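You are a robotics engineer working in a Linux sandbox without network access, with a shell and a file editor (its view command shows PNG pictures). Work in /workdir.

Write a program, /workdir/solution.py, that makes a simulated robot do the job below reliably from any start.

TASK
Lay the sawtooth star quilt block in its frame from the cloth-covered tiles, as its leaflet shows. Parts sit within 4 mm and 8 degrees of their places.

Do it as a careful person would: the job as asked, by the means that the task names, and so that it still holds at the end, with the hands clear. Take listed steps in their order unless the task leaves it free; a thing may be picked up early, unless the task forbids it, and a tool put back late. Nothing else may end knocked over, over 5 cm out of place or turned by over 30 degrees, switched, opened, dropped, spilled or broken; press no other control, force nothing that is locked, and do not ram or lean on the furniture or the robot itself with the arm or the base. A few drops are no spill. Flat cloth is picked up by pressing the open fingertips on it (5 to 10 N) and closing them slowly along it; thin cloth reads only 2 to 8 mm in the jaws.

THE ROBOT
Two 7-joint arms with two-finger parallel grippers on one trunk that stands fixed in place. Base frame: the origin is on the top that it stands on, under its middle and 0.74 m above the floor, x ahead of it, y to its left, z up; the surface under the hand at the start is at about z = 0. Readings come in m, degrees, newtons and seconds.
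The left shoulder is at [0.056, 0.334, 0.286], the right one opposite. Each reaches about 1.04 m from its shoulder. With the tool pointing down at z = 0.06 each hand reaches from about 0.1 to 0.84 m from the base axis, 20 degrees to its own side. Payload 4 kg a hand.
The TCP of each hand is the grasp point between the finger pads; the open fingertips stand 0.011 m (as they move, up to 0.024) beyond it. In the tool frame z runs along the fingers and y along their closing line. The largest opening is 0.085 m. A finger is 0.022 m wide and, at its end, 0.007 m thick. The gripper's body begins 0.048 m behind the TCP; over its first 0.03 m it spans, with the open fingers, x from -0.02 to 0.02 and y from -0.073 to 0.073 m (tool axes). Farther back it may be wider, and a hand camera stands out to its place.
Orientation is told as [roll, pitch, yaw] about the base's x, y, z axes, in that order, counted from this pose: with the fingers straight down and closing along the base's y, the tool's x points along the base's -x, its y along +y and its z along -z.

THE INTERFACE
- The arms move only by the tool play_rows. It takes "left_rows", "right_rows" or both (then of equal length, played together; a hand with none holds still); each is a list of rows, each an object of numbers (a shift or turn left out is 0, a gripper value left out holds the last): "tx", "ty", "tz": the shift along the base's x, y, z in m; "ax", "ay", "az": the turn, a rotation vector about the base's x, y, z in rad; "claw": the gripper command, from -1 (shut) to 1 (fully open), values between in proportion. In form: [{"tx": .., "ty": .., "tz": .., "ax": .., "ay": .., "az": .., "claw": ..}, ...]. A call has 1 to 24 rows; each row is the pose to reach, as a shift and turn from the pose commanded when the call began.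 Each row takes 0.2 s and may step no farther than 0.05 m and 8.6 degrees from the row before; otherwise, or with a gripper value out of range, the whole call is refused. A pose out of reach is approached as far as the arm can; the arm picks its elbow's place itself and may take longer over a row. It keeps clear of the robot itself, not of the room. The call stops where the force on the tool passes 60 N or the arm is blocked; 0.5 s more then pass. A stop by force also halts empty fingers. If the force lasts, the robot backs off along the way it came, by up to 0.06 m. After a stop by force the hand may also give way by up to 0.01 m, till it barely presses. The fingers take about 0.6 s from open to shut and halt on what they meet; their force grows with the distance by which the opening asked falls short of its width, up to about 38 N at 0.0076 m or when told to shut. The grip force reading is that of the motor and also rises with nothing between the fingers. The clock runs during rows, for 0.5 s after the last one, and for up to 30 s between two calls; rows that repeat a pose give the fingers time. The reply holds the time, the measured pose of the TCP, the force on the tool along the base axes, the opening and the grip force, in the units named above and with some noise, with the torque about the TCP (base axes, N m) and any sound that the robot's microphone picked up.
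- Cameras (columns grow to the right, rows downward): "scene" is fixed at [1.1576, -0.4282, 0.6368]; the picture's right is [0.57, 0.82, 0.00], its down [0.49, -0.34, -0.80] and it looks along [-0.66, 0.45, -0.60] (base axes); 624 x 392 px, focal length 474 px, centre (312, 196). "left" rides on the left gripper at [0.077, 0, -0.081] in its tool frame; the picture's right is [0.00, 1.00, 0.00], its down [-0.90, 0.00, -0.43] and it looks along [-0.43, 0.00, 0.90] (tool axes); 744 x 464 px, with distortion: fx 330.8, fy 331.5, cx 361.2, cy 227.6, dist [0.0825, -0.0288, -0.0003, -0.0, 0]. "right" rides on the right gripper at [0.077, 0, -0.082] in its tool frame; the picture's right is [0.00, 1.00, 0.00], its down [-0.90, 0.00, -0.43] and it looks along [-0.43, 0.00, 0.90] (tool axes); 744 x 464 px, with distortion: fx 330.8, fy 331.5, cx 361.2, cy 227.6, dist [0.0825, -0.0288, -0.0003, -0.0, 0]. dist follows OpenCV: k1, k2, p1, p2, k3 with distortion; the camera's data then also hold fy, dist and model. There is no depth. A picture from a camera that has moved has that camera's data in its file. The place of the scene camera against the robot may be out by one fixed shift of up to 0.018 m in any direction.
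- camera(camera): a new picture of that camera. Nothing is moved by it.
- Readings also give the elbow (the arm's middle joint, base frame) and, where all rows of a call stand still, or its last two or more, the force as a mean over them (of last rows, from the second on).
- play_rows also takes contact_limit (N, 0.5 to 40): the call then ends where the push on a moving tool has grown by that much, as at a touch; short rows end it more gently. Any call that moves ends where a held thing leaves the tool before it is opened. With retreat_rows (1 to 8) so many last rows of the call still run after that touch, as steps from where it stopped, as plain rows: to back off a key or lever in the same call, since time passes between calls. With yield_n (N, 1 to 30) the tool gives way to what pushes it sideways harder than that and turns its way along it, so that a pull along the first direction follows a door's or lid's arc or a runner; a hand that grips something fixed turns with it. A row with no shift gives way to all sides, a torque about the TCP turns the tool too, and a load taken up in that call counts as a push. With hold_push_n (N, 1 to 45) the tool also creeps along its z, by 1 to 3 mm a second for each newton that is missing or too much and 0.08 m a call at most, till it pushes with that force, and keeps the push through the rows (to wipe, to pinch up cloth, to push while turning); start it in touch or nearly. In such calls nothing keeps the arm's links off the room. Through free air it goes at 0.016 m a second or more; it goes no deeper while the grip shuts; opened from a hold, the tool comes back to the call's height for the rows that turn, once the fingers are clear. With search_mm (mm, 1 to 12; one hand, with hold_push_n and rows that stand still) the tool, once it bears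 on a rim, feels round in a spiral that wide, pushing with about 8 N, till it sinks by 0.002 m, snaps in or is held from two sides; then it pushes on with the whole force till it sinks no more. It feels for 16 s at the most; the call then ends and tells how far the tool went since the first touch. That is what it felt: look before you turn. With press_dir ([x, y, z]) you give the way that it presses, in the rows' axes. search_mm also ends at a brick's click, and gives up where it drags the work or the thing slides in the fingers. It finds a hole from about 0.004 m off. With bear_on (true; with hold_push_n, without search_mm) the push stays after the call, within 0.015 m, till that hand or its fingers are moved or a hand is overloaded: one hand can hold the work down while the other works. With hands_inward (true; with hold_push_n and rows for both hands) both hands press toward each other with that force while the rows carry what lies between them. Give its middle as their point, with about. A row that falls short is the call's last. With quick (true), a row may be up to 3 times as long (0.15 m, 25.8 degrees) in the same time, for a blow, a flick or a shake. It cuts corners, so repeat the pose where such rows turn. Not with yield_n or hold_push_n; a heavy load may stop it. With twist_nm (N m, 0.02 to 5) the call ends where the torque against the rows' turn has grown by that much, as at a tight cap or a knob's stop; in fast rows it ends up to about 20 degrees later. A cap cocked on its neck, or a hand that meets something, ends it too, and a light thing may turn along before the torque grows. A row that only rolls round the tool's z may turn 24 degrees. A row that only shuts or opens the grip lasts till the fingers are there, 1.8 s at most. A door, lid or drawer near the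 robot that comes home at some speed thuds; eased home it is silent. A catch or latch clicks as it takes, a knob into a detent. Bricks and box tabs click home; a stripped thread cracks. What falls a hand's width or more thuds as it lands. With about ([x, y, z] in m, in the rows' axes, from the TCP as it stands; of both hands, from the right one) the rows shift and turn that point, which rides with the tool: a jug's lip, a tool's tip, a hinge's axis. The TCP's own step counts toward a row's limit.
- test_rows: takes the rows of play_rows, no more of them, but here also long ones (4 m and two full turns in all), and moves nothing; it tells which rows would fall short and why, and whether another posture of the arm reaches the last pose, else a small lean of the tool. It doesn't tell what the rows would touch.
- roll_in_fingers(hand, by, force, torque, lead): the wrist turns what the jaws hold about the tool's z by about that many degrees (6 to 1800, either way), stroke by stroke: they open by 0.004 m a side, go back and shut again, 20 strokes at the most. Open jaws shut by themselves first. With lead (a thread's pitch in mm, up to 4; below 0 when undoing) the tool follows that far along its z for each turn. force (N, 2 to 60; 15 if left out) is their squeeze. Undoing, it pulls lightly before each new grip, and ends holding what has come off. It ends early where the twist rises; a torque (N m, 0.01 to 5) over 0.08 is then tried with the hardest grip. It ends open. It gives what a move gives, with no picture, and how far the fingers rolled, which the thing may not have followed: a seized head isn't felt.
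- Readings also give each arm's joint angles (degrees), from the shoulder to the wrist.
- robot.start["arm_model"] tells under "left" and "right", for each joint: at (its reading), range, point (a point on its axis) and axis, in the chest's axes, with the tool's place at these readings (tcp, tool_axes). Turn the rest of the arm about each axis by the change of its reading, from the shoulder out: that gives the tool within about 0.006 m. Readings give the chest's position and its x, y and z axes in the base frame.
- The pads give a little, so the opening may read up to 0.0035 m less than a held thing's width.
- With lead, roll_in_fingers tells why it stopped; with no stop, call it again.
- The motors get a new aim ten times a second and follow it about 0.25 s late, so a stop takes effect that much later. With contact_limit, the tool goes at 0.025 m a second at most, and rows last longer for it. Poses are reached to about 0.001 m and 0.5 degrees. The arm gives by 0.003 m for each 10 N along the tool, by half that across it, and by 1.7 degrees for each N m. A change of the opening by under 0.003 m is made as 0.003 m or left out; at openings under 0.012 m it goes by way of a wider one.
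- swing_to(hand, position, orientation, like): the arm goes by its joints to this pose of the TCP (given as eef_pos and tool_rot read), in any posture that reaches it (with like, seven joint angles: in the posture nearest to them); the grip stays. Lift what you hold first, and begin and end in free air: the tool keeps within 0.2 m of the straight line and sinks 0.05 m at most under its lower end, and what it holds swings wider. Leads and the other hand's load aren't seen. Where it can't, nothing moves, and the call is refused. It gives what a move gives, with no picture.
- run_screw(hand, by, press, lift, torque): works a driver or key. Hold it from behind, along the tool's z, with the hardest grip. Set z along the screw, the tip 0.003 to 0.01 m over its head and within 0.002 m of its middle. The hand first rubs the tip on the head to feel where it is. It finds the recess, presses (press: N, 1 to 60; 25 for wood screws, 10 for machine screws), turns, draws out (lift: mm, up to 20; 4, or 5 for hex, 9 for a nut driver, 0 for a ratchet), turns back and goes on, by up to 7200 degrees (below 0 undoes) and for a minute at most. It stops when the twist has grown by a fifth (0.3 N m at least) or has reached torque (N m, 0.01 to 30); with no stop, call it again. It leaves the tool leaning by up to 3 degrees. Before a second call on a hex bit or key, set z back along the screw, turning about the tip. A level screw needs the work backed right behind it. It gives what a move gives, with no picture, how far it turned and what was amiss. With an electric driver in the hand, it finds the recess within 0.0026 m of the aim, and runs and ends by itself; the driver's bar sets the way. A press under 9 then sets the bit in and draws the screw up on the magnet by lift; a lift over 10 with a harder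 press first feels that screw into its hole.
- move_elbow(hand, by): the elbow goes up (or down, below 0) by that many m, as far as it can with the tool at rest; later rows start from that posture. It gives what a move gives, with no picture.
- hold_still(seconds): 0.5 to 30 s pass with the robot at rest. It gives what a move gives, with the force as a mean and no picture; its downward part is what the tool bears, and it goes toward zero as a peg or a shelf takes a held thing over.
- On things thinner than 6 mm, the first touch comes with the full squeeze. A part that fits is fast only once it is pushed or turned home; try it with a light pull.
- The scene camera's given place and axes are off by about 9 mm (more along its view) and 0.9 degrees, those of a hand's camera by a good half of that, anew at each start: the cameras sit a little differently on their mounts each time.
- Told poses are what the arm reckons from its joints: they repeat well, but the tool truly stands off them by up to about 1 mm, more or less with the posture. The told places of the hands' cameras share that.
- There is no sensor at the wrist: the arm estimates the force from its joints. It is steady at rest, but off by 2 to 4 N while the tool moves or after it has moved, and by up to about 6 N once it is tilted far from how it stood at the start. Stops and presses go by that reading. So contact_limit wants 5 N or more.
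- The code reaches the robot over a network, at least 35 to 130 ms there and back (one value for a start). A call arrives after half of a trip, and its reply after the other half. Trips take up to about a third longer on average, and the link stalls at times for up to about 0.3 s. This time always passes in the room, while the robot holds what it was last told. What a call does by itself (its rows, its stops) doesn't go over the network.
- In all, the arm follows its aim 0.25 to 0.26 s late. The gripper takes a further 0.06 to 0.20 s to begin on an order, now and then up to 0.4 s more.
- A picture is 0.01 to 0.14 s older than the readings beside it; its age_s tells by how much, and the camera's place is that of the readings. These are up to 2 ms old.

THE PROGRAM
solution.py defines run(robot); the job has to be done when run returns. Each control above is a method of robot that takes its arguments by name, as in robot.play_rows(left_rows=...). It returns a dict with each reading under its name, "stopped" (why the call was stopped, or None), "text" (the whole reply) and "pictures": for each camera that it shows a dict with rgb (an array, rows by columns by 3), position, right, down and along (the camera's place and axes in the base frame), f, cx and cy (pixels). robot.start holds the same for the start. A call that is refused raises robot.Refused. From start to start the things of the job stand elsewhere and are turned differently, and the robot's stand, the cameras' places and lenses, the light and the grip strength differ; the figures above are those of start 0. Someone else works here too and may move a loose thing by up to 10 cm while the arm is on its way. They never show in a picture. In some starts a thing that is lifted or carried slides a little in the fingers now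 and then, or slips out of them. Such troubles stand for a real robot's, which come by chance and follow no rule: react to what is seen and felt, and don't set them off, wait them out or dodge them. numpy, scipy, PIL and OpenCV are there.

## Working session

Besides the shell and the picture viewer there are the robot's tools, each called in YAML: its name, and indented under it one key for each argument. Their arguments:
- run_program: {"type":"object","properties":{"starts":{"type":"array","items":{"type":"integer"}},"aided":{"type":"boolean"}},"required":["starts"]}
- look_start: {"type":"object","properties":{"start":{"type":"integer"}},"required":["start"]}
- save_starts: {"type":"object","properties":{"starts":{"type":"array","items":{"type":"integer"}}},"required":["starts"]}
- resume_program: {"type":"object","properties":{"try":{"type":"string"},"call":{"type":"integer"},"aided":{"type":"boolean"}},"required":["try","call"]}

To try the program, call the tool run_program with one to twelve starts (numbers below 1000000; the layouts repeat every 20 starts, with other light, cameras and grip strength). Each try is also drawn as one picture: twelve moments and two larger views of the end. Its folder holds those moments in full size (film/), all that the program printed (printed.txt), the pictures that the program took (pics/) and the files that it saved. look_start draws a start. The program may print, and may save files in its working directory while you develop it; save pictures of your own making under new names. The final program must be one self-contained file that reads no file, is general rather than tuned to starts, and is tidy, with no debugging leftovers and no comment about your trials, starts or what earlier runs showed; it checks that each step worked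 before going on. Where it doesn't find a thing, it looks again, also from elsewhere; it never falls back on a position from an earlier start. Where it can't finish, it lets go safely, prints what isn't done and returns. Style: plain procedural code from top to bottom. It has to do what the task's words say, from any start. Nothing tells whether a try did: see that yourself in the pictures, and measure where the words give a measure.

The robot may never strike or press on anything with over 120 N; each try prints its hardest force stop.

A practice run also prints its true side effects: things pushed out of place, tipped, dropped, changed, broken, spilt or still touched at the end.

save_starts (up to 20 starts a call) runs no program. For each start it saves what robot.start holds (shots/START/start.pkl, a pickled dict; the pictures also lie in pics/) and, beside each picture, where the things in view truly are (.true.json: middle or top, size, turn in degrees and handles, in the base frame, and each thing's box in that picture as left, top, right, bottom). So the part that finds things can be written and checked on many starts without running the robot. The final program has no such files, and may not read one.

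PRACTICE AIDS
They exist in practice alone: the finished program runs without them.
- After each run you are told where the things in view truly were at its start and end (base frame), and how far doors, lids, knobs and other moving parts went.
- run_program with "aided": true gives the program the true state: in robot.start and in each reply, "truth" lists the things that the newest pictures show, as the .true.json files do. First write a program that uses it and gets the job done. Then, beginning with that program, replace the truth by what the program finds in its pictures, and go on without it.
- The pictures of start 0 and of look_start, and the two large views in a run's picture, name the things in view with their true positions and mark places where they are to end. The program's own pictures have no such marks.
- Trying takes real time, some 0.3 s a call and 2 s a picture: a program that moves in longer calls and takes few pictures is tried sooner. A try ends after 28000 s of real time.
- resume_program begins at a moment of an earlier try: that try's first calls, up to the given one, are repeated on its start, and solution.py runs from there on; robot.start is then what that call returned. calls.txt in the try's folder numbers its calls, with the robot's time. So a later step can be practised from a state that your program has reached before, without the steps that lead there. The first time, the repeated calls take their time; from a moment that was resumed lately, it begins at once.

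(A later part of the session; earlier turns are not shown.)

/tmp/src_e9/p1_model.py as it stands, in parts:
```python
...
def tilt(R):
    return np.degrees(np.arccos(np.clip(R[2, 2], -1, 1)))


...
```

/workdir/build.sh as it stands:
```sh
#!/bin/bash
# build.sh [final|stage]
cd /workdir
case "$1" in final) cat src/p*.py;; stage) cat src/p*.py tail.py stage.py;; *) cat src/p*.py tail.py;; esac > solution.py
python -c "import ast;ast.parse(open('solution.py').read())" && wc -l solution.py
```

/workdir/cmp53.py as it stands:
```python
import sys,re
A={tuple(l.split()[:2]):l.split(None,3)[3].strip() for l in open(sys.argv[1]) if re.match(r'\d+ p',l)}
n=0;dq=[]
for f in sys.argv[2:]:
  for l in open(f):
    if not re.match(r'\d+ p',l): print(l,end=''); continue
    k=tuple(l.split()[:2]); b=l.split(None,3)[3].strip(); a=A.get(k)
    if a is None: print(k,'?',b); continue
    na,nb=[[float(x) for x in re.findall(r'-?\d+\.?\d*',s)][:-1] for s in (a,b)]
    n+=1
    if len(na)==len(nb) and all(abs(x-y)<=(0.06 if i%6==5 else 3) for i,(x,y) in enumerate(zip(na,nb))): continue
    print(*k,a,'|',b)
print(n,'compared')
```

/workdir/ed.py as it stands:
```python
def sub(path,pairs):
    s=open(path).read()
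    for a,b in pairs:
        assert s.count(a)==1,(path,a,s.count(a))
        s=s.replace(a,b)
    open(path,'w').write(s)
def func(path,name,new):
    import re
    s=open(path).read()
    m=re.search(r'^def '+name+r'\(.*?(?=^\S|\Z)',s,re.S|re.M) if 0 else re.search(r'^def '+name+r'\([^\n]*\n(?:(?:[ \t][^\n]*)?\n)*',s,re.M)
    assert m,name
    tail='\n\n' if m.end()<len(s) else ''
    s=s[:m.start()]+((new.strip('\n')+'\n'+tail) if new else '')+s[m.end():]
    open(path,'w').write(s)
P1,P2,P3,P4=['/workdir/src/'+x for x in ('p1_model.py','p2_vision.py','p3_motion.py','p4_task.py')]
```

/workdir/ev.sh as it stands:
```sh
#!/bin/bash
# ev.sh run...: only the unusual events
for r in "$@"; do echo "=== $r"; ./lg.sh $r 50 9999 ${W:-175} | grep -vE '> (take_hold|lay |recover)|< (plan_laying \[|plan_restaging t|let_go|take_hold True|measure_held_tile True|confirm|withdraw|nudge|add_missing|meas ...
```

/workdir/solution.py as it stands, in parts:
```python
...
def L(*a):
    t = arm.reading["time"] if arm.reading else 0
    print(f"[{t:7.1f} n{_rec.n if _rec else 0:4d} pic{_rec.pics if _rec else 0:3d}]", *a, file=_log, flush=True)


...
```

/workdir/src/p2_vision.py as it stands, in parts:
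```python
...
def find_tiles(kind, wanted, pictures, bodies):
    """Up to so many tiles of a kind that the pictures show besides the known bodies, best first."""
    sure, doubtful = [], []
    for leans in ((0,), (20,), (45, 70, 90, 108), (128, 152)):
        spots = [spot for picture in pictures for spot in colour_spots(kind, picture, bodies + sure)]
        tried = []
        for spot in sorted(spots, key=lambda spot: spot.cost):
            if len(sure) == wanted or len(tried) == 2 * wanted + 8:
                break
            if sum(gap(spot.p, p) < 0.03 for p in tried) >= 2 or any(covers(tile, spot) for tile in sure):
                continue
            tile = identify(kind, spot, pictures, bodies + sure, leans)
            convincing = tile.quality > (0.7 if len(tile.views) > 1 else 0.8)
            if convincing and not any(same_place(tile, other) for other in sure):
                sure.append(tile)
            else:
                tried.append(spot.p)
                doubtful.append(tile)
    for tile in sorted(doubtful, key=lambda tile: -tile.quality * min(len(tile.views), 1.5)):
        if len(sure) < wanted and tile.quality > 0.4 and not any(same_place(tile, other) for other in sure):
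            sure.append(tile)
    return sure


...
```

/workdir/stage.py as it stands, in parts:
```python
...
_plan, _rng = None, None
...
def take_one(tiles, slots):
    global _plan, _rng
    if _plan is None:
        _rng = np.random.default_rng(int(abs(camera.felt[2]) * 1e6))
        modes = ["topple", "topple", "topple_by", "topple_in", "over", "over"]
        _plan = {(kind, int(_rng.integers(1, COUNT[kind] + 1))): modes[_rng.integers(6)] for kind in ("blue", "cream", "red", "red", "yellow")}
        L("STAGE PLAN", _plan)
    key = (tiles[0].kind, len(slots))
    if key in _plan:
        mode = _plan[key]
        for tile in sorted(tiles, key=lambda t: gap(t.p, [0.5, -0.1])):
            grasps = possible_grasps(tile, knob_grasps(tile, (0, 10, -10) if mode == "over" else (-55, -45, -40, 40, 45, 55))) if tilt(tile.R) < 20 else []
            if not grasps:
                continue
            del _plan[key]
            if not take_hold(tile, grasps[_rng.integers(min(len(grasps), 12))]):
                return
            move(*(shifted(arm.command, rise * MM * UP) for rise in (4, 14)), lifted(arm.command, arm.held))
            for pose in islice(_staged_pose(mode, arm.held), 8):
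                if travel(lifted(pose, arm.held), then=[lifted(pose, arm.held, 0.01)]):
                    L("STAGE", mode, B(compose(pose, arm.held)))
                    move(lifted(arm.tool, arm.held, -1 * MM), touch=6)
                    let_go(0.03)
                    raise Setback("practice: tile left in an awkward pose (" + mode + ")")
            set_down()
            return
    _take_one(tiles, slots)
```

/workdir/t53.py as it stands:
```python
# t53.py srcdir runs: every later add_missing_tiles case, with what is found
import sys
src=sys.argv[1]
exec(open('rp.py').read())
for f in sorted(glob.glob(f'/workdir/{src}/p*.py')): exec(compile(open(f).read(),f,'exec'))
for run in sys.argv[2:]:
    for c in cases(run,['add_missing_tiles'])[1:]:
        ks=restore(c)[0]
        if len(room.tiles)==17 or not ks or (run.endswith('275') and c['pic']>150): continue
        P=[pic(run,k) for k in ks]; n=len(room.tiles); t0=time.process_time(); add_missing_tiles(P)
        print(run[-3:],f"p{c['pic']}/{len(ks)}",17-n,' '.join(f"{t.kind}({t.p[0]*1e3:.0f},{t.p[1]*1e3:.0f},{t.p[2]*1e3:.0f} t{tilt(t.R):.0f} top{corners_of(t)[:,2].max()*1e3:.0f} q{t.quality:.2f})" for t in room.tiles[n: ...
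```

```bash
cd /workdir && cat > e11.py <<'EOF'
exec(open('ed.py').read())
sub(P2, [('convincing = tile.quality > (0.7 if len(tile.views) > 1 else 0.8)','convincing = tile.quality > (0.7 if len(tile.views) > 1 and tilt(tile.R) < 9 else 0.8)')])
EOF
python e11.py && ./build.sh; export OMP_NUM_THREADS=1; cut -d' ' -f1 v/e7_53.txt | sort | uniq -c | tr '\n' ' '; (timeout 570 python t53.py src 014_start264 014_start266 014_start268 014_start269 014_start271 014_start274 014_start275 > v/b53n.txt 2>&1 &) ; timeout 560 python t53.py src 014_start277 014_start265 014_start273 013_start240 014_start276 014_start279 > v/a53n.txt 2>&1; sleep 20; python cmp53.py v/e7_53.txt v/a53n.txt v/b53n.txt
```

```text
1961 solution.py
      5 240       3 247       1 250       2 252       4 258       2 261      13 264       8 265       8 266       9 268       7 269       3 271      12 273       4 274      16 275      12 276      16 277      19 279 277 p35/2 blue(511,39,40 t84 top60 q0.63) 2s | blue(512,39,34 t90 top52 q0.74) 3s
265 p21/2 blue(512,87,29 t49 top50 q0.73) 0s | blue(511,81,36 t132 top50 q0.73) 3s
273 p115/2 yellow(418,-11,54 t88 top100 q0.65) 6s | yellow(420,-3,54 t92 top101 q0.69) 9s
273 p118/3 yellow(419,-11,54 t88 top100 q0.59) 8s | yellow(420,-3,54 t92 top100 q0.74) 13s
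276 p98/2 red(678,93,27 t90 top53 q0.80) 3s | red(677,93,27 t90 top53 q0.88) 3s
264 p60/2 7s | cream(685,-85,8 t0 top34 q0.89) 1s
268 p102/2 yellow(739,-123,42 t90 top80 q0.68) 4s | yellow(739,-123,38 t90 top75 q0.71) 7s
275 p131/3 red(628,187,11 t71 top37 q0.50) 8s | red(628,186,11 t73 top28 q0.55) 12s
132 compared
```

```bash
cd /workdir && grep -n "pic 2[1-6]\]" runs/014_start265/log.txt | grep -E "add_missing_tiles None|STAGE|take_hold" | cut -c1-60,  2>/dev/null | head -0; grep -E "pic 2[0-6]\]" runs/014_start265/log.txt | grep -E "< add_missing|STAGE|take_hold" | sed -E 's/[0-9]+ tiles: .*(blue\([^)]*\)) cpu/\1 cpu/' | cut -c1-220; cat t52.py | head -30
```

```text
[   99.8 n  80 pic 21]     < add_missing_tiles None blue(512.1,87.0,29.2 yaw-2.8 tilt48.9 q0.73) cpu1.5
[  109.0 n  89 pic 24]     < add_missing_tiles None blue(511.7,86.3,29.0 yaw86.7 tilt47.8 q0.73) cpu2.7
[  109.0 n  89 pic 24]   > take_hold blue(511.7,86.3,29.0 yaw86.7 tilt47.8 q0.73) tool(0.0,0.0,36.1 yaw140 lean0)
[  123.2 n  95 pic 25]   < take_hold True blue(509.9,86.2,28.9 yaw86.8 tilt48.1 q0.92) held p[-0.4, -0.1, 35.5] r[61.3, 169.1, 0.1] world blue(509.9,86.2,28.9 yaw86.8 tilt48.1) w12.8 cpu0.2
# t52.py run:pic ... : the tile of the take_hold/inspect that follows that picture, with labels and scores
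import sys
exec(open('rp.py').read())
ims=[]
for a in sys.argv[1:]:
    run,k0=a.split(':'); c=next(c for c in cases(run,['take_hold']) if c['pic']>=int(k0))
    tile,grasp=restore(c); others=[b for b in bodies_besides() if np.linalg.norm(b.p-tile.p)>1e-6]
    print(a,tile.kind,tile.p,round(tilt(tile.R),1),round(tile.quality,2),tile.views,grasp.part)
    for k in list(tile.views)[:2]+[c['pic']+1]:
        p=pic(run,k); t=shifted(tile,0); share=fit(t,[p],others,slack_of(2,.25,1.5,4),(3,2))
        print('   ',k,'agree',np.round(agreement(tile,p,others),2),'share',round(share,2))
        s=2 if tile.kind!='yellow' else 1
        im=draw(p,[tile],s,box=(tile.p,270)); cv2.putText(im,str(k),(5,20),0,0.6,(255,255,0),2); ims.append(im)
        u=project(p,tile.p)*s; ims.append(cv2.getRectSubPix(cv2.resize(PAL[p.labels],None,fx=s,fy=s,interpolation=0),(270,270),(float(u[0]),float(u[1]))))
mont(ims,'v/a.png',6)
```

```bash
cd /workdir && cat >> stage.py <<'EOF'


_plate_grasps, _knob_grasps, _plan_restaging, _forced = plate_grasps, knob_grasps, plan_restaging, [18, 35, 18]


def plan_restaging(tile):
    """Practice: the first toppled tiles are taken with the skewed grasps, which are otherwise the last resort."""
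    global plate_grasps, knob_grasps
    if tilt(tile.R) > 50 and _forced and _rng is not None:
        least = _forced.pop(int(_rng.integers(len(_forced))))
        plate_grasps = lambda t, skew: _plate_grasps(t, skew) if abs(skew) >= least else []
        knob_grasps = lambda *a: []
        try:
            grasp = _plan_restaging(tile)
        finally:
            plate_grasps, knob_grasps = _plate_grasps, _knob_grasps
        L("STAGE skew", least, None if grasp is None else grasp.skew)
        if grasp is not None:
            return grasp
    return _plan_restaging(tile)
EOF
sed -i 's/modes = \["topple", "topple", "topple_by", "topple_in", "over", "over"\]/modes = ["topple", "topple", "topple", "topple_by", "topple_in", "over"]/' stage.py && ./build.sh stage && cat ev2.sh && python - <<'EOF'
import importlib.util
s=importlib.util.spec_from_file_location('s','/workdir/solution.py'); m=importlib.util.module_from_spec(s); s.loader.exec_module(m); print('ok')
EOF
```

```text
2039 solution.py
#!/bin/bash
# ev2.sh run...: staged events and what followed, short
for r in "$@"; do echo "=== $r"; ./ev.sh $r | grep -v "test_rows\|take_one\|plan_laying None\|PLAN\|===\|travel False\|> set_down" | sed -e 's/^\[ *\([0-9]*\)\.[0-9] n *[0-9]* pic *\([0-9]*\)\]/\1 p\2/' -e 's/> look_again.*/look/' -e 's/stop: stopped in row.*left the tool.*/SLIP/' -e 's/\.[0-9]\([,  )]\)/\1/g' | cut -c1-90 | awk '{printf "%s%s", (/STAGE|SLIP/?"\n":" | "), $0} END{print ""}'; done
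ok
```

run_program:
  starts: [275,281,283,284,285,286,288,289,293,295,297,299]

```text
start 275: the program ran to its end; ended at 835 s after 529 calls; force stops 0; side effects: none; picture: runs/015_start275/film.png
truly, at the start (base frame, m): block frame middle [0.554, 0.037, 0.016], turned 1.0 degrees; large square tile middle [0.751, 0.128, 0.021], turned -173.0 degrees; small square tile middle [0.171, 0.07, 0.021], turned 84.0 degrees; large triangle tile middle [0.73, -0.006, 0.021], turned -5.0 degrees; small triangle tile middle [0.142, 0.002, 0.021], turned -113.0 degrees; small triangle tile middle [0.144, -0.113, 0.021], turned -75.0 degrees; small square tile middle [0.137, 0.149, 0.021], turned -53.0 degrees; large triangle tile middle [0.908, -0.042, 0.021], turned -33.0 degrees; small triangle tile middle [0.224, 0.192, 0.018], turned 118.0 degrees; small triangle tile middle [0.305, -0.049, 0.021], turned -55.0 degrees; small square tile middle [0.336, 0.108, 0.021], turned 7.0 degrees; large triangle tile middle [0.852, 0.123, 0.021], turned 118.0 degrees; small triangle tile middle [0.343, 0.04, 0.021], turned 15.0 degrees; small triangle tile middle [0.629, -0.095, 0.021], turned -38.0 degrees; small square tile middle [0.404, 0.124, 0.021], turned -42.0 degrees; large triangle tile middle [0.948, 0.059, 0.021], turned -135.0 degrees
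truly, at the end (base frame, m): block frame middle [0.554, 0.037, 0.016], turned 1.0 degrees; large square tile middle [0.554, 0.037, 0.028], turned -89.0 degrees; small square tile middle [0.613, -0.019, 0.028], turned -179.0 degrees; large triangle tile middle [0.497, 0.036, 0.028], turned -89.0 degrees; small triangle tile middle [0.497, 0.017, 0.028], turned 92.0 degrees; small triangle tile middle [0.612, 0.02, 0.028], turned 1.0 degrees; small square tile middle [0.611, 0.096, 0.028], turned 1.0 degrees; large triangle tile middle [0.555, -0.02, 0.028], turned 1.0 degrees; small triangle tile middle [0.573, 0.095, 0.028], turned 90.0 degrees; small triangle tile middle [0.496, 0.057, 0.028], turned -178.0 degrees; small square tile middle [0.498, -0.022, 0.028], turned 1.0 degrees; large triangle tile middle [0.553, 0.095, 0.028], turned -179.0 degrees; small triangle tile middle [0.535, -0.021, 0.028], turned -89.0 degrees; small triangle tile middle [0.576, -0.02, 0.028], turned -180.0 degrees; small square tile middle [0.496, 0.094, 0.028], turned -89.0 degrees; large triangle tile middle [0.612, 0.038, 0.028], turned 91.0 degrees
Setback: practice: tile left in an awkward pose (topple)
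Setback: practice: tile left in an awkward pose (topple)
Setback: practice: tile left in an awkward pose (topple_in)
Setback: the fingers did not shut on the tile as they should
Setback: practice: tile left in an awkward pose (topple)

start 281: the program ran to its end; ended at 900 s after 560 calls; force stops 0; side effects: none; picture: runs/015_start281/film.png
truly, at the start (base frame, m): block frame middle [0.54, 0.035, 0.016], turned 0.0 degrees; large square tile middle [0.741, 0.081, 0.021], turned 8.0 degrees; small square tile middle [0.147, 0.093, 0.021], turned -95.0 degrees; large triangle tile middle [0.715, -0.012, 0.021], turned -6.0 degrees; small triangle tile middle [0.247, 0.051, 0.021], turned 24.0 degrees; small triangle tile middle [0.211, -0.128, 0.017], turned -27.0 degrees; small square tile middle [0.254, 0.11, 0.021], turned -3.0 degrees; large triangle tile middle [0.912, -0.089, 0.021], turned -98.0 degrees; small triangle tile middle [0.096, 0.157, 0.017], turned 89.0 degrees; small triangle tile middle [0.242, -0.044, 0.021], turned -30.0 degrees; small square tile middle [0.388, 0.149, 0.021], turned 130.0 degrees; large triangle tile middle [0.819, 0.188, 0.019], turned -88.0 degrees; small triangle tile middle [0.329, 0.042, 0.021], turned 14.0 degrees; small triangle tile middle [0.383, -0.216, 0.013], turned 161.0 degrees; small square tile middle [0.582, 0.165, 0.021], turned 158.0 degrees; large triangle tile middle [0.87, 0.049, 0.021], turned 129.0 degrees
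truly, at the end (base frame, m): block frame middle [0.54, 0.035, 0.016], turned 0.0 degrees; large square tile middle [0.54, 0.035, 0.028], turned 90.0 degrees; small square tile middle [0.597, -0.023, 0.028], turned 0.0 degrees; large triangle tile middle [0.541, -0.023, 0.028], turned 0.0 degrees; small triangle tile middle [0.482, 0.015, 0.028], turned 90.0 degrees; small triangle tile middle [0.56, -0.023, 0.028], turned 180.0 degrees; small square tile middle [0.482, -0.023, 0.028], turned 180.0 degrees; large triangle tile middle [0.541, 0.093, 0.028], turned 180.0 degrees; small triangle tile middle [0.56, 0.093, 0.028], turned 90.0 degrees; small triangle tile middle [0.598, 0.055, 0.028], turned -90.0 degrees; small square tile middle [0.483, 0.093, 0.028], turned 90.0 degrees; large triangle tile middle [0.483, 0.035, 0.028], turned -90.0 degrees; small triangle tile middle [0.522, 0.093, 0.028], turned 0.0 degrees; small triangle tile middle [0.482, 0.056, 0.028], turned 180.0 degrees; small square tile middle [0.598, 0.092, 0.028], turned 180.0 degrees; large triangle tile middle [0.598, 0.036, 0.028], turned 90.0 degrees
Setback: practice: tile left in an awkward pose (over)
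Setback: practice: tile left in an awkward pose (topple)
Setback: practice: tile left in an awkward pose (topple)
Setback: practice: tile left in an awkward pose (topple)
Setback: practice: tile left in an awkward pose (topple_in)

start 283: the program ran to its end; ended at 707 s after 475 calls; force stops 0; side effects: none; picture: runs/015_start283/film.png
truly, at the start (base frame, m): block frame middle [0.54, 0.035, 0.016], turned 0.0 degrees; large square tile middle [0.745, 0.09, 0.021], turned -114.0 degrees; small square tile middle [0.264, 0.096, 0.021], turned 179.0 degrees; large triangle tile middle [0.715, -0.012, 0.021], turned -6.0 degrees; small triangle tile middle [0.242, 0.032, 0.021], turned 44.0 degrees; small triangle tile middle [0.209, -0.119, 0.018], turned -2.0 degrees; small square tile middle [0.206, 0.186, 0.019], turned -128.0 degrees; large triangle tile middle [0.901, -0.109, 0.02], turned 49.0 degrees; small triangle tile middle [0.126, 0.097, 0.021], turned -105.0 degrees; small triangle tile middle [0.112, -0.08, 0.021], turned -137.0 degrees; small square tile middle [0.323, 0.11, 0.021], turned 6.0 degrees; large triangle tile middle [0.919, -0.007, 0.021], turned 62.0 degrees; small triangle tile middle [0.338, 0.163, 0.021], turned 95.0 degrees; small triangle tile middle [0.293, -0.112, 0.019], turned 77.0 degrees; small square tile middle [0.403, 0.119, 0.021], turned -130.0 degrees; large triangle tile middle [0.867, 0.146, 0.021], turned -158.0 degrees
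truly, at the end (base frame, m): block frame middle [0.54, 0.035, 0.016], turned 0.0 degrees; large square tile middle [0.54, 0.035, 0.028], turned -180.0 degrees; small square tile middle [0.598, -0.023, 0.028], turned -180.0 degrees; large triangle tile middle [0.541, -0.023, 0.028], turned 0.0 degrees; small triangle tile middle [0.599, 0.014, 0.028], turned 0.0 degrees; small triangle tile middle [0.482, 0.016, 0.028], turned 90.0 degrees; small square tile middle [0.598, 0.093, 0.028], turned 0.0 degrees; large triangle tile middle [0.541, 0.093, 0.028], turned 180.0 degrees; small triangle tile middle [0.483, 0.055, 0.028], turned -180.0 degrees; small triangle tile middle [0.599, 0.054, 0.028], turned -90.0 degrees; small square tile middle [0.483, -0.023, 0.028], turned 0.0 degrees; large triangle tile middle [0.598, 0.035, 0.028], turned 90.0 degrees; small triangle tile middle [0.56, 0.093, 0.028], turned 90.0 degrees; small triangle tile middle [0.561, -0.023, 0.028], turned 180.0 degrees; small square tile middle [0.483, 0.092, 0.028], turned 180.0 degrees; large triangle tile middle [0.482, 0.034, 0.028], turned -90.0 degrees
Setback: practice: tile left in an awkward pose (topple_in)
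Setback: practice: tile left in an awkward pose (topple)
Setback: practice: tile left in an awkward pose (over)
Setback: practice: tile left in an awkward pose (topple)
Setback: the tile slipped out of the fingers

start 284: the program ran to its end; ended at 605 s after 417 calls; force stops 0; side effects: none; picture: runs/015_start284/film.png
truly, at the start (base frame, m): block frame middle [0.54, 0.035, 0.016], turned 0.0 degrees; large square tile middle [0.715, 0.078, 0.021], turned -38.0 degrees; small square tile middle [0.096, 0.141, 0.018], turned -33.0 degrees; large triangle tile middle [0.715, -0.012, 0.021], turned -6.0 degrees; small triangle tile middle [0.112, -0.004, 0.021], turned 104.0 degrees; small triangle tile middle [0.329, -0.163, 0.013], turned -122.0 degrees; small square tile middle [0.164, 0.184, 0.019], turned 42.0 degrees; large triangle tile middle [0.861, -0.099, 0.021], turned 139.0 degrees; small triangle tile middle [0.261, 0.091, 0.021], turned -53.0 degrees; small triangle tile middle [0.262, -0.032, 0.021], turned -3.0 degrees; small square tile middle [0.334, 0.148, 0.021], turned -11.0 degrees; large triangle tile middle [0.931, 0.009, 0.021], turned 129.0 degrees; small triangle tile middle [0.548, 0.177, 0.021], turned -155.0 degrees; small triangle tile middle [0.294, -0.089, 0.021], turned 52.0 degrees; small square tile middle [0.46, 0.171, 0.021], turned -174.0 degrees; large triangle tile middle [0.827, 0.143, 0.021], turned 36.0 degrees
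truly, at the end (base frame, m): block frame middle [0.54, 0.035, 0.016], turned 0.0 degrees; large square tile middle [0.715, 0.078, 0.021], turned -38.0 degrees; small square tile middle [0.482, -0.023, 0.028], turned 90.0 degrees; large triangle tile middle [0.541, -0.023, 0.028], turned 0.0 degrees; small triangle tile middle [0.409, 0.096, 0.021], turned -51.0 degrees; small triangle tile middle [0.561, -0.022, 0.028], turned 179.0 degrees; small square tile middle [0.598, 0.093, 0.028], turned 0.0 degrees; large triangle tile middle [0.598, 0.035, 0.028], turned 90.0 degrees; small triangle tile middle [0.598, 0.055, 0.028], turned -90.0 degrees; small triangle tile middle [0.598, 0.014, 0.028], turned 0.0 degrees; small square tile middle [0.598, -0.023, 0.028], turned 0.0 degrees; large triangle tile middle [0.54, 0.093, 0.028], turned -180.0 degrees; small triangle tile middle [0.521, -0.023, 0.028], turned -91.0 degrees; small triangle tile middle [0.482, 0.016, 0.028], turned 90.0 degrees; small square tile middle [0.482, 0.093, 0.028], turned -180.0 degrees; large triangle tile middle [0.483, 0.035, 0.028], turned -90.0 degrees
Setback: practice: tile left in an awkward pose (topple_by)
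Setback: practice: tile left in an awkward pose (topple_in)
Setback: practice: tile left in an awkward pose (topple_in)
Setback: the arm fell short
Setback: the arm fell short
Setback: the arm fell short
Setback: the arm fell short
Setback: the arm fell short
Setback: the arm fell short
Setback: the arm fell short
Setback: the arm fell short
Setback: the arm fell short
Setback: the arm fell short
Setback: the arm fell short
Setback: the arm fell short
Setback: the arm fell short
Setback: the arm fell short
Setback: the arm fell short
Setback: the arm fell short
Setback: the arm fell short
Setback: the arm fell short
The hand could not be taken clear: the arm fell short
Not done. Tiles not in place: red, yellow.

start 285: the program ran to its end; ended at 804 s after 536 calls; force stops 0; side effects: none; picture: runs/015_start285/film.png
truly, at the start (base frame, m): block frame middle [0.564, 0.046, 0.016], turned 1.0 degrees; large square tile middle [0.718, 0.119, 0.021], turned 167.0 degrees; small square tile middle [0.199, 0.191, 0.018], turned -73.0 degrees; large triangle tile middle [0.924, 0.051, 0.021], turned 157.0 degrees; small triangle tile middle [0.266, 0.148, 0.021], turned -68.0 degrees; small triangle tile middle [0.341, -0.105, 0.022], turned 37.0 degrees; small square tile middle [0.102, 0.131, 0.019], turned 6.0 degrees; large triangle tile middle [0.824, -0.119, 0.019], turned 91.0 degrees; small triangle tile middle [0.18, 0.068, 0.021], turned 108.0 degrees; small triangle tile middle [0.262, -0.131, 0.017], turned 137.0 degrees; small square tile middle [0.335, 0.115, 0.021], turned -149.0 degrees; large triangle tile middle [0.809, 0.024, 0.021], turned 164.0 degrees; small triangle tile middle [0.329, 0.042, 0.021], turned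 14.0 degrees; small triangle tile middle [0.425, -0.183, 0.013], turned -30.0 degrees; small square tile middle [0.431, 0.164, 0.021], turned -166.0 degrees; large triangle tile middle [0.853, 0.195, 0.016], turned 46.0 degrees
truly, at the end (base frame, m): block frame middle [0.564, 0.046, 0.016], turned 1.0 degrees; large square tile middle [0.564, 0.046, 0.028], turned -180.0 degrees; small square tile middle [0.622, -0.011, 0.028], turned -180.0 degrees; large triangle tile middle [0.563, 0.105, 0.028], turned -179.0 degrees; small triangle tile middle [0.546, -0.012, 0.028], turned -90.0 degrees; small triangle tile middle [0.507, 0.027, 0.028], turned 89.0 degrees; small square tile middle [0.621, 0.105, 0.028], turned -179.0 degrees; large triangle tile middle [0.565, -0.012, 0.028], turned 1.0 degrees; small triangle tile middle [0.583, 0.105, 0.028], turned 90.0 degrees; small triangle tile middle [0.584, -0.012, 0.028], turned -179.0 degrees; small square tile middle [0.506, -0.012, 0.028], turned -179.0 degrees; large triangle tile middle [0.622, 0.047, 0.028], turned 91.0 degrees; small triangle tile middle [0.543, 0.104, 0.028], turned 0.0 degrees; small triangle tile middle [0.505, 0.066, 0.028], turned -179.0 degrees; small square tile middle [0.506, 0.104, 0.028], turned -179.0 degrees; large triangle tile middle [0.506, 0.046, 0.028], turned -90.0 degrees
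Setback: practice: tile left in an awkward pose (topple_by)
Setback: practice: tile left in an awkward pose (topple_in)
Setback: practice: tile left in an awkward pose (topple)
Setback: practice: tile left in an awkward pose (topple)
Setback: the tile slipped out of the fingers

start 286: the program ran to its end; ended at 989 s after 682 calls; force stops 0; side effects: none; picture: runs/015_start286/film.png
truly, at the start (base frame, m): block frame middle [0.54, 0.035, 0.016], turned 0.0 degrees; large square tile middle [0.715, 0.09, 0.021], turned 6.0 degrees; small square tile middle [0.13, 0.096, 0.021], turned 13.0 degrees; large triangle tile middle [0.801, -0.013, 0.021], turned 104.0 degrees; small triangle tile middle [0.132, 0.009, 0.021], turned -156.0 degrees; small triangle tile middle [0.134, -0.061, 0.021], turned -121.0 degrees; small square tile middle [0.254, 0.11, 0.021], turned -3.0 degrees; large triangle tile middle [0.839, -0.142, 0.013], turned -78.0 degrees; small triangle tile middle [0.261, 0.042, 0.021], turned 7.0 degrees; small triangle tile middle [0.446, -0.107, 0.021], turned -162.0 degrees; small square tile middle [0.487, 0.169, 0.021], turned 57.0 degrees; large triangle tile middle [0.899, 0.045, 0.021], turned 6.0 degrees; small triangle tile middle [0.329, 0.042, 0.021], turned 14.0 degrees; small triangle tile middle [0.273, -0.151, 0.013], turned 112.0 degrees; small square tile middle [0.392, 0.11, 0.021], turned 15.0 degrees; large triangle tile middle [0.802, 0.114, 0.021], turned 67.0 degrees
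truly, at the end (base frame, m): block frame middle [0.54, 0.035, 0.016], turned 0.0 degrees; large square tile middle [0.715, 0.09, 0.021], turned 6.0 degrees; small square tile middle [0.598, 0.093, 0.028], turned -90.0 degrees; large triangle tile middle [0.598, 0.036, 0.028], turned 90.0 degrees; small triangle tile middle [0.494, 0.029, 0.023], turned 118.0 degrees; small triangle tile middle [0.561, 0.094, 0.028], turned 90.0 degrees; small square tile middle [0.483, -0.022, 0.028], turned -90.0 degrees; large triangle tile middle [0.483, 0.036, 0.028], turned -91.0 degrees; small triangle tile middle [0.52, -0.022, 0.028], turned -90.0 degrees; small triangle tile middle [0.561, -0.022, 0.028], turned -180.0 degrees; small square tile middle [0.598, -0.022, 0.028], turned 0.0 degrees; large triangle tile middle [0.54, 0.093, 0.028], turned 180.0 degrees; small triangle tile middle [0.482, 0.016, 0.028], turned 90.0 degrees; small triangle tile middle [0.482, 0.056, 0.028], turned -180.0 degrees; small square tile middle [0.484, 0.093, 0.028], turned 0.0 degrees; large triangle tile middle [0.54, -0.022, 0.028], turned 0.0 degrees
Setback: practice: tile left in an awkward pose (topple)
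Setback: the tile slipped out of the fingers
Setback: practice: tile left in an awkward pose (topple)
Setback: practice: tile left in an awkward pose (topple)
Setback: practice: tile left in an awkward pose (over)
Setback: the fingers did not shut on the tile as they should
Setback: no red tile can be taken
Setback: no red tile can be taken
Setback: no red tile can be taken
Setback: no red tile can be taken
Setback: no red tile can be taken
Setback: no red tile can be taken
Setback: no red tile can be taken
Setback: no red tile can be taken
Setback: no red tile can be taken
Setback: no red tile can be taken
Setback: no red tile can be taken
Setback: no red tile can be taken
Setback: no red tile can be taken
Setback: no red tile can be taken
Setback: no red tile can be taken
Not done. Tiles not in place: red, yellow.

start 288: the program ran to its end; ended at 944 s after 608 calls; force stops 0; side effects: none; picture: runs/015_start288/film.png
truly, at the start (base frame, m): block frame middle [0.54, 0.035, 0.016], turned 0.0 degrees; large square tile middle [0.701, 0.078, 0.021], turned 154.0 degrees; small square tile middle [0.19, 0.166, 0.021], turned -49.0 degrees; large triangle tile middle [0.938, 0.048, 0.021], turned -148.0 degrees; small triangle tile middle [0.202, 0.053, 0.021], turned -96.0 degrees; small triangle tile middle [0.163, -0.038, 0.021], turned -40.0 degrees; small square tile middle [0.353, -0.017, 0.021], turned 10.0 degrees; large triangle tile middle [0.937, -0.044, 0.021], turned -60.0 degrees; small triangle tile middle [0.129, 0.068, 0.021], turned -13.0 degrees; small triangle tile middle [0.171, -0.11, 0.021], turned -145.0 degrees; small square tile middle [0.45, 0.164, 0.021], turned 102.0 degrees; large triangle tile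 middle [0.803, 0.017, 0.021], turned 52.0 degrees; small triangle tile middle [0.329, 0.042, 0.021], turned 14.0 degrees; small triangle tile middle [0.267, -0.12, 0.017], turned -81.0 degrees; small square tile middle [0.345, 0.109, 0.021], turned -42.0 degrees; large triangle tile middle [0.835, 0.108, 0.021], turned 6.0 degrees
truly, at the end (base frame, m): block frame middle [0.54, 0.035, 0.016], turned 0.0 degrees; large square tile middle [0.541, 0.034, 0.028], turned -90.0 degrees; small square tile middle [0.597, 0.093, 0.028], turned -90.0 degrees; large triangle tile middle [0.54, 0.093, 0.028], turned -180.0 degrees; small triangle tile middle [0.52, -0.023, 0.028], turned -90.0 degrees; small triangle tile middle [0.559, 0.094, 0.028], turned 90.0 degrees; small square tile middle [0.598, -0.022, 0.028], turned -90.0 degrees; large triangle tile middle [0.482, 0.034, 0.028], turned -90.0 degrees; small triangle tile middle [0.561, -0.022, 0.028], turned 180.0 degrees; small triangle tile middle [0.598, 0.055, 0.028], turned -90.0 degrees; small square tile middle [0.482, 0.092, 0.028], turned 90.0 degrees; large triangle tile middle [0.539, -0.022, 0.028], turned 0.0 degrees; small triangle tile middle [0.598, 0.015, 0.028], turned 0.0 degrees; small triangle tile middle [0.482, 0.052, 0.028], turned -180.0 degrees; small square tile middle [0.482, -0.023, 0.028], turned -90.0 degrees; large triangle tile middle [0.598, 0.036, 0.028], turned 90.0 degrees
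Setback: practice: tile left in an awkward pose (over)
Setback: the fingers did not shut on the tile as they should
Setback: practice: tile left in an awkward pose (topple)
Setback: practice: tile left in an awkward pose (topple)
Setback: practice: tile left in an awkward pose (topple)
Setback: practice: tile left in an awkward pose (topple)

start 289: the program ran to its end; ended at 860 s after 588 calls; force stops 0; side effects: none; picture: runs/015_start289/film.png
truly, at the start (base frame, m): block frame middle [0.54, 0.035, 0.016], turned 0.0 degrees; large square tile middle [0.714, 0.126, 0.021], turned -60.0 degrees; small square tile middle [0.193, 0.149, 0.021], turned 86.0 degrees; large triangle tile middle [0.762, -0.005, 0.021], turned -69.0 degrees; small triangle tile middle [0.105, 0.027, 0.021], turned 109.0 degrees; small triangle tile middle [0.128, -0.06, 0.021], turned 66.0 degrees; small square tile middle [0.281, 0.171, 0.021], turned 86.0 degrees; large triangle tile middle [0.871, -0.157, 0.013], turned -166.0 degrees; small triangle tile middle [0.193, 0.085, 0.021], turned -60.0 degrees; small triangle tile middle [0.425, -0.116, 0.019], turned -63.0 degrees; small square tile middle [0.323, 0.11, 0.021], turned 6.0 degrees; large triangle tile middle [0.899, 0.029, 0.021], turned -28.0 degrees; small triangle tile middle [0.329, 0.042, 0.021], turned 14.0 degrees; small triangle tile middle [0.505, -0.099, 0.021], turned -144.0 degrees; small square tile middle [0.394, 0.154, 0.021], turned -47.0 degrees; large triangle tile middle [0.837, 0.136, 0.021], turned -137.0 degrees
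truly, at the end (base frame, m): block frame middle [0.54, 0.035, 0.016], turned 0.0 degrees; large square tile middle [0.54, 0.035, 0.028], turned -180.0 degrees; small square tile middle [0.598, 0.093, 0.028], turned 90.0 degrees; large triangle tile middle [0.541, -0.023, 0.028], turned 0.0 degrees; small triangle tile middle [0.56, -0.023, 0.028], turned -180.0 degrees; small triangle tile middle [0.482, 0.016, 0.028], turned 90.0 degrees; small square tile middle [0.598, -0.023, 0.028], turned 90.0 degrees; large triangle tile middle [0.54, 0.093, 0.028], turned 180.0 degrees; small triangle tile middle [0.599, 0.055, 0.028], turned -90.0 degrees; small triangle tile middle [0.56, 0.093, 0.028], turned 90.0 degrees; small square tile middle [0.483, -0.023, 0.028], turned 0.0 degrees; large triangle tile middle [0.598, 0.035, 0.028], turned 90.0 degrees; small triangle tile middle [0.521, 0.094, 0.028], turned 0.0 degrees; small triangle tile middle [0.52, -0.023, 0.028], turned -90.0 degrees; small square tile middle [0.483, 0.093, 0.028], turned -91.0 degrees; large triangle tile middle [0.482, 0.034, 0.028], turned -90.0 degrees
Setback: practice: tile left in an awkward pose (over)
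Setback: practice: tile left in an awkward pose (topple_by)
Setback: practice: tile left in an awkward pose (over)
Setback: practice: tile left in an awkward pose (topple)
Setback: practice: tile left in an awkward pose (topple)

start 293: the program ran to its end; ended at 809 s after 521 calls; force stops 0; side effects: none; picture: runs/015_start293/film.png
truly, at the start (base frame, m): block frame middle [0.54, 0.035, 0.016], turned 0.0 degrees; large square tile middle [0.711, 0.142, 0.021], turned -171.0 degrees; small square tile middle [0.205, 0.106, 0.021], turned -118.0 degrees; large triangle tile middle [0.715, -0.012, 0.021], turned -6.0 degrees; small triangle tile middle [0.186, -0.001, 0.021], turned 139.0 degrees; small triangle tile middle [0.145, -0.095, 0.021], turned 125.0 degrees; small square tile middle [0.3, 0.166, 0.021], turned 172.0 degrees; large triangle tile middle [0.917, -0.055, 0.021], turned -116.0 degrees; small triangle tile middle [0.129, 0.147, 0.021], turned 111.0 degrees; small triangle tile middle [0.313, -0.121, 0.017], turned 1.0 degrees; small square tile middle [0.323, 0.11, 0.021], turned 6.0 degrees; large triangle tile middle [0.911, 0.028, 0.021], turned 0.0 degrees; small triangle tile middle [0.329, 0.042, 0.021], turned 14.0 degrees; small triangle tile middle [0.373, -0.157, 0.013], turned -86.0 degrees; small square tile middle [0.369, 0.169, 0.021], turned 84.0 degrees; large triangle tile middle [0.865, 0.175, 0.021], turned 47.0 degrees
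truly, at the end (base frame, m): block frame middle [0.541, 0.035, 0.016], turned 0.0 degrees; large square tile middle [0.541, 0.035, 0.028], turned 90.0 degrees; small square tile middle [0.598, 0.093, 0.028], turned 90.0 degrees; large triangle tile middle [0.54, -0.022, 0.028], turned 0.0 degrees; small triangle tile middle [0.561, -0.022, 0.028], turned 180.0 degrees; small triangle tile middle [0.521, -0.022, 0.028], turned -90.0 degrees; small square tile middle [0.599, -0.023, 0.028], turned 90.0 degrees; large triangle tile middle [0.54, 0.093, 0.028], turned -180.0 degrees; small triangle tile middle [0.599, 0.056, 0.028], turned -90.0 degrees; small triangle tile middle [0.56, 0.093, 0.028], turned 90.0 degrees; small square tile middle [0.484, -0.021, 0.028], turned 0.0 degrees; large triangle tile middle [0.598, 0.036, 0.028], turned 90.0 degrees; small triangle tile middle [0.52, 0.093, 0.028], turned 0.0 degrees; small triangle tile middle [0.483, 0.055, 0.028], turned 180.0 degrees; small square tile middle [0.483, 0.093, 0.028], turned 90.0 degrees; large triangle tile middle [0.482, 0.036, 0.028], turned -90.0 degrees
Setback: practice: tile left in an awkward pose (over)
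Setback: practice: tile left in an awkward pose (topple)
Setback: the fingers did not shut on the tile as they should
Setback: practice: tile left in an awkward pose (topple)
Setback: practice: tile left in an awkward pose (topple_in)
Setback: practice: tile left in an awkward pose (topple_by)

start 295: the program ran to its end; ended at 648 s after 453 calls; force stops 0; side effects: none; picture: runs/015_start295/film.png
truly, at the start (base frame, m): block frame middle [0.554, 0.037, 0.016], turned 1.0 degrees; large square tile middle [0.751, 0.128, 0.021], turned -173.0 degrees; small square tile middle [0.171, 0.07, 0.021], turned 84.0 degrees; large triangle tile middle [0.73, -0.007, 0.021], turned -5.0 degrees; small triangle tile middle [0.142, 0.002, 0.021], turned -113.0 degrees; small triangle tile middle [0.144, -0.113, 0.021], turned -75.0 degrees; small square tile middle [0.137, 0.149, 0.021], turned -53.0 degrees; large triangle tile middle [0.908, -0.042, 0.021], turned -33.0 degrees; small triangle tile middle [0.224, 0.192, 0.018], turned 118.0 degrees; small triangle tile middle [0.305, -0.049, 0.021], turned -55.0 degrees; small square tile middle [0.336, 0.108, 0.021], turned 7.0 degrees; large triangle tile middle [0.852, 0.123, 0.021], turned 118.0 degrees; small triangle tile middle [0.343, 0.04, 0.021], turned 15.0 degrees; small triangle tile middle [0.629, -0.096, 0.021], turned -38.0 degrees; small square tile middle [0.404, 0.124, 0.021], turned -42.0 degrees; large triangle tile middle [0.948, 0.059, 0.021], turned -135.0 degrees
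truly, at the end (base frame, m): block frame middle [0.554, 0.037, 0.016], turned 1.0 degrees; large square tile middle [0.554, 0.037, 0.028], turned -89.0 degrees; small square tile middle [0.613, -0.02, 0.028], turned -179.0 degrees; large triangle tile middle [0.612, 0.037, 0.028], turned 91.0 degrees; small triangle tile middle [0.576, -0.021, 0.028], turned -179.0 degrees; small triangle tile middle [0.496, 0.056, 0.028], turned -179.0 degrees; small square tile middle [0.611, 0.096, 0.028], turned -179.0 degrees; large triangle tile middle [0.556, -0.021, 0.028], turned 1.0 degrees; small triangle tile middle [0.573, 0.096, 0.028], turned 91.0 degrees; small triangle tile middle [0.497, 0.016, 0.028], turned 91.0 degrees; small square tile middle [0.497, -0.022, 0.028], turned 1.0 degrees; large triangle tile middle [0.553, 0.095, 0.028], turned -179.0 degrees; small triangle tile middle [0.613, 0.019, 0.028], turned 1.0 degrees; small triangle tile middle [0.536, -0.021, 0.028], turned -89.0 degrees; small square tile middle [0.496, 0.094, 0.028], turned -89.0 degrees; large triangle tile middle [0.496, 0.036, 0.028], turned -89.0 degrees
Setback: practice: tile left in an awkward pose (topple)
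Setback: practice: tile left in an awkward pose (over)
Setback: practice: tile left in an awkward pose (over)

start 297: the program ran to its end; ended at 858 s after 526 calls; force stops 0; side effects: none; picture: runs/015_start297/film.png
truly, at the start (base frame, m): block frame middle [0.54, 0.035, 0.016], turned 0.0 degrees; large square tile middle [0.694, 0.052, 0.021], turned -107.0 degrees; small square tile middle [0.102, 0.142, 0.019], turned 145.0 degrees; large triangle tile middle [0.935, 0.004, 0.021], turned 136.0 degrees; small triangle tile middle [0.193, 0.041, 0.021], turned 0.0 degrees; small triangle tile middle [0.153, -0.042, 0.021], turned -115.0 degrees; small square tile middle [0.229, 0.131, 0.021], turned -135.0 degrees; large triangle tile middle [0.907, -0.109, 0.021], turned -63.0 degrees; small triangle tile middle [0.261, 0.041, 0.021], turned 7.0 degrees; small triangle tile middle [0.385, -0.187, 0.013], turned -108.0 degrees; small square tile middle [0.519, 0.164, 0.021], turned 6.0 degrees; large triangle tile middle [0.816, 0.19, 0.018], turned 151.0 degrees; small triangle tile middle [0.329, 0.042, 0.021], turned 14.0 degrees; small triangle tile middle [0.176, -0.127, 0.013], turned -97.0 degrees; small square tile middle [0.359, 0.18, 0.02], turned -10.0 degrees; large triangle tile middle [0.83, -0.011, 0.021], turned 82.0 degrees
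truly, at the end (base frame, m): block frame middle [0.54, 0.034, 0.016], turned 0.0 degrees; large square tile middle [0.541, 0.034, 0.028], turned 0.0 degrees; small square tile middle [0.599, 0.092, 0.028], turned 0.0 degrees; large triangle tile middle [0.598, 0.035, 0.028], turned 90.0 degrees; small triangle tile middle [0.483, 0.055, 0.028], turned 180.0 degrees; small triangle tile middle [0.56, -0.023, 0.028], turned -180.0 degrees; small square tile middle [0.483, -0.023, 0.028], turned 180.0 degrees; large triangle tile middle [0.483, 0.035, 0.028], turned -91.0 degrees; small triangle tile middle [0.599, 0.054, 0.028], turned -90.0 degrees; small triangle tile middle [0.52, -0.024, 0.028], turned -91.0 degrees; small square tile middle [0.483, 0.092, 0.028], turned 0.0 degrees; large triangle tile middle [0.541, -0.024, 0.028], turned 0.0 degrees; small triangle tile middle [0.599, 0.013, 0.028], turned 0.0 degrees; small triangle tile middle [0.562, 0.092, 0.028], turned 90.0 degrees; small square tile middle [0.598, -0.024, 0.028], turned 180.0 degrees; large triangle tile middle [0.542, 0.092, 0.028], turned -180.0 degrees
Setback: practice: tile left in an awkward pose (topple_in)
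Setback: practice: tile left in an awkward pose (topple)
Setback: practice: tile left in an awkward pose (topple)
Setback: practice: tile left in an awkward pose (topple_in)

start 299: the program ran to its end; ended at 828 s after 527 calls; force stops 0; side effects: none; picture: runs/015_start299/film.png
truly, at the start (base frame, m): block frame middle [0.547, 0.088, 0.016], turned -83.0 degrees; large square tile middle [0.715, 0.09, 0.021], turned 6.0 degrees; small square tile middle [0.133, 0.134, 0.021], turned 131.0 degrees; large triangle tile middle [0.715, -0.012, 0.021], turned -6.0 degrees; small triangle tile middle [0.094, 0.042, 0.017], turned 175.0 degrees; small triangle tile middle [0.384, -0.166, 0.013], turned -126.0 degrees; small square tile middle [0.213, 0.144, 0.021], turned 167.0 degrees; large triangle tile middle [0.843, -0.094, 0.021], turned -110.0 degrees; small triangle tile middle [0.119, -0.024, 0.021], turned -71.0 degrees; small triangle tile middle [0.208, -0.04, 0.021], turned -22.0 degrees; small square tile middle [0.323, 0.11, 0.021], turned 6.0 degrees; large triangle tile middle [0.943, 0.028, 0.021], turned -33.0 degrees; small triangle tile middle [0.329, 0.042, 0.021], turned 14.0 degrees; small triangle tile middle [0.591, -0.093, 0.021], turned -36.0 degrees; small square tile middle [0.392, 0.132, 0.021], turned 159.0 degrees; large triangle tile middle [0.842, 0.15, 0.021], turned 162.0 degrees
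truly, at the end (base frame, m): block frame middle [0.547, 0.088, 0.016], turned -83.0 degrees; large square tile middle [0.547, 0.088, 0.028], turned 97.0 degrees; small square tile middle [0.598, 0.152, 0.028], turned 7.0 degrees; large triangle tile middle [0.554, 0.03, 0.028], turned 7.0 degrees; small triangle tile middle [0.607, 0.075, 0.028], turned 5.0 degrees; small triangle tile middle [0.487, 0.101, 0.028], turned -173.0 degrees; small square tile middle [0.612, 0.038, 0.028], turned -83.0 degrees; large triangle tile middle [0.541, 0.146, 0.028], turned -173.0 degrees; small triangle tile middle [0.603, 0.115, 0.028], turned -83.0 degrees; small triangle tile middle [0.561, 0.148, 0.028], turned 96.0 degrees; small square tile middle [0.497, 0.024, 0.028], turned 7.0 degrees; large triangle tile middle [0.49, 0.082, 0.028], turned -83.0 degrees; small triangle tile middle [0.534, 0.028, 0.028], turned -83.0 degrees; small triangle tile middle [0.492, 0.062, 0.028], turned 97.0 degrees; small square tile middle [0.483, 0.139, 0.028], turned -173.0 degrees; large triangle tile middle [0.605, 0.095, 0.028], turned 97.0 degrees
Setback: practice: tile left in an awkward pose (topple)
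Setback: practice: tile left in an awkward pose (topple)
Setback: practice: tile left in an awkward pose (topple_in)
Setback: the tile slipped out of the fingers
Setback: practice: tile left in an awkward pose (topple_in)
```

```bash
cd /workdir && grep -n "fell short" runs/015_start284/log.txt | head -3; n=$(grep -n "fell short" runs/015_start284/log.txt | head -1 | cut -d: -f1); sed -n "$((n-22)),$((n+16))p" runs/015_start284/log.txt | cut -c1-230
```

```text
925:[  585.1 n 398 pic 89]     ! move Setback: the arm fell short
926:[  585.1 n 398 pic 89]   ! let_go Setback: the arm fell short
927:[  585.1 n 398 pic 89] ! work_on Setback: the arm fell short
[  562.6 n 387 pic 88] < work_on None  cpu0.7
[  562.6 n 387 pic 88] > work_on [red(-49.1,26.9,7.0 yaw180.0 tilt0.0)]
[  562.6 n 387 pic 88]   > crowding_tile [red(-49.1,26.9,7.0 yaw180.0 tilt0.0)]
[  562.6 n 387 pic 88]   < crowding_tile None  cpu0.0
[  562.6 n 387 pic 88]   > take_hold red(120.6,-10.4,8.0 yaw105.5 tilt0.0 q0.85) tool(6.5,-7.7,37.4 yaw-50 lean40)
[  562.6 n 387 pic 88]     > travel tool(144.6,24.4,83.7 yaw55 lean40) 0.021
[  567.0 n 389 pic 88]     < travel True tool(144.2,24.3,83.4 yaw55 lean40) cpu0.0
[  567.0 n 390 pic 89]     > move tool(137.3,12.4,68.4 yaw54 lean40) tool(126.0,-3.3,45.4 yaw54 lean40)
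[  570.1 n 391 pic 89]     < move None tool(125.7,-2.9,45.5 yaw54 lean40) F[1.1, 1.2, 2.5] cpu0.0
[  571.9 n 392 pic 89]     > forget red(120.1,-11.4,8.0 yaw104.2 tilt0.0 q0.91)
[  571.9 n 392 pic 89]     < forget None  cpu0.0
[  571.9 n 392 pic 89]   < take_hold True red(120.1,-11.4,8.0 yaw104.2 tilt0.0 q0.91) held p[16.3, 0.2, 35.4] r[140.9, -65.4, -51.4] world red(120.1,-11.4,8.0 yaw104.2 tilt0.0) w12.7 cpu0.1
[  571.9 n 392 pic 89]   > move tool(126.0,-3.3,49.4 yaw54 lean40) tool(126.0,-3.3,59.4 yaw54 lean40) tool(126.0,-3.3,93.6 yaw54 lean40)
[  573.4 n 393 pic 89]   < move None tool(126.4,-4.0,93.8 yaw54 lean40) F[0.5, 2.1, 1.6] cpu0.0
[  573.4 n 393 pic 89]   > travel tool(365.7,129.4,87.7 yaw-21 lean59)
[  579.1 n 395 pic 89]   < travel True tool(366.2,130.1,87.5 yaw-21 lean59) cpu0.0
[  579.1 n 395 pic 89] STAGE topple red(401.8,115.2,39.6 yaw28.7 tilt99.3)
[  579.1 n 395 pic 89]   > move tool(366.2,130.1,30.8 yaw-21 lean59)
[  579.1 n 396 pic 89]    stop: stopped in row 13 (right hand): the force on the tool changed by as much as was asked; the commanded pose now lies on the row's line, as far along as the tool got F [1.9, 0.4, 3.1] at [0.366, 0.13, 
[  582.2 n 396 pic 89]   < move None tool(366.0,130.0,38.6 yaw-21 lean59) F[1.9, 0.4, 3.1] cpu0.0
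[  582.2 n 396 pic 89]   > let_go 0.03
[  583.8 n 397 pic 89]     > move tool(361.9,131.6,41.1 yaw-21 lean59) tool(349.9,136.3,48.8 yaw-21 lean59) tool(325.9,145.6,64.2 yaw-21 lean59)
[  585.1 n 398 pic 89]     ! move Setback: the arm fell short
[  585.1 n 398 pic 89]   ! let_go Setback: the arm fell short
[  585.1 n 398 pic 89] ! work_on Setback: the arm fell short
[  585.1 n 398 pic 89] > recover
[  585.1 n 398 pic 89]   > move tool(299.4,155.7,81.3 yaw-21 lean59)
[  585.9 n 399 pic 89]   ! move Setback: the arm fell short
[  585.9 n 399 pic 89] ! recover Setback: the arm fell short
[  585.9 n 399 pic 89] > recover
[  585.9 n 399 pic 89]   > move tool(299.4,155.8,81.3 yaw-21 lean59)
[  586.9 n 400 pic 89]   ! move Setback: the arm fell short
[  586.9 n 400 pic 89] ! recover Setback: the arm fell short
[  586.9 n 400 pic 89] > recover
[  586.9 n 400 pic 89]   > move tool(299.4,155.8,81.2 yaw-21 lean59)
[  587.8 n 401 pic 89]   ! move Setback: the arm fell short
[  587.8 n 401 pic 89] ! recover Setback: the arm fell short
[  587.8 n 401 pic 89] > recover
[  587.8 n 401 pic 89]   > move tool(299.4,155.8,81.2 yaw-21 lean59)
```

```bash
cd /workdir && ./ev2.sh 015_start286 | cut -c1-900 | tail -5
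```

```text
229 p39 STAGE topple cream(296,-90,39 yaw142 tilt87) | 238 p39 look | 243 p41 > inspect cream(305,-83,26 yaw120 tilt120 q0.69)
263 p44 STAGE skew 18 18 | 297 p47 look
539 p83 STAGE topple red(847,21,39 yaw-111 tilt86) | 550 p83 look
589 p89 STAGE over red(491,54,58 yaw-133 tilt18) | 596 p89 look | 601 p91 > inspect red(495,56,36 yaw-134 tilt60 q0.86)
612 p94 STAGE skew 18 18 | 626 p95 ! take_hold Setback: the fingers did not shut on the tile as they should | 631 p95 look | 636 p97 > inspect red(500,35,37 yaw178 tilt106 q0.82) | 647 p100 < plan_restaging None cpu2.0 | 659 p100 look | 664 p102 > inspect red(501,35,37 yaw177 tilt106 q0.00) | 671 p105 < plan_restaging None cpu2.0 | 685 p105 look | 690 p107 > inspect red(500,36,37 yaw178 tilt106 q0.00) | 697 p110 < plan_restaging None cpu1.9 | 705 p110 look | 710 p112 > inspect red(501,35,37 yaw178 tilt105 q0.00) | 718 p115 < plan_restaging None cpu1.8 | 731 p115 look | 736 p117 > inspect red(500,36,37 yaw178 tilt105 q0.00) | 743 p120 < plan_restaging None cpu1.8 | 750 p120 look | 755 p122 > inspect red(501,35,37 yaw178 tilt105 q0.00) | 763 p125 < plan_restaging None cpu1.9 | 776 p125 look | 781 p127 > inspect red(500,36,37 yaw178 tilt106 q0.00) | 788 p130 < plan_restaging None cpu1.8 | 8
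```

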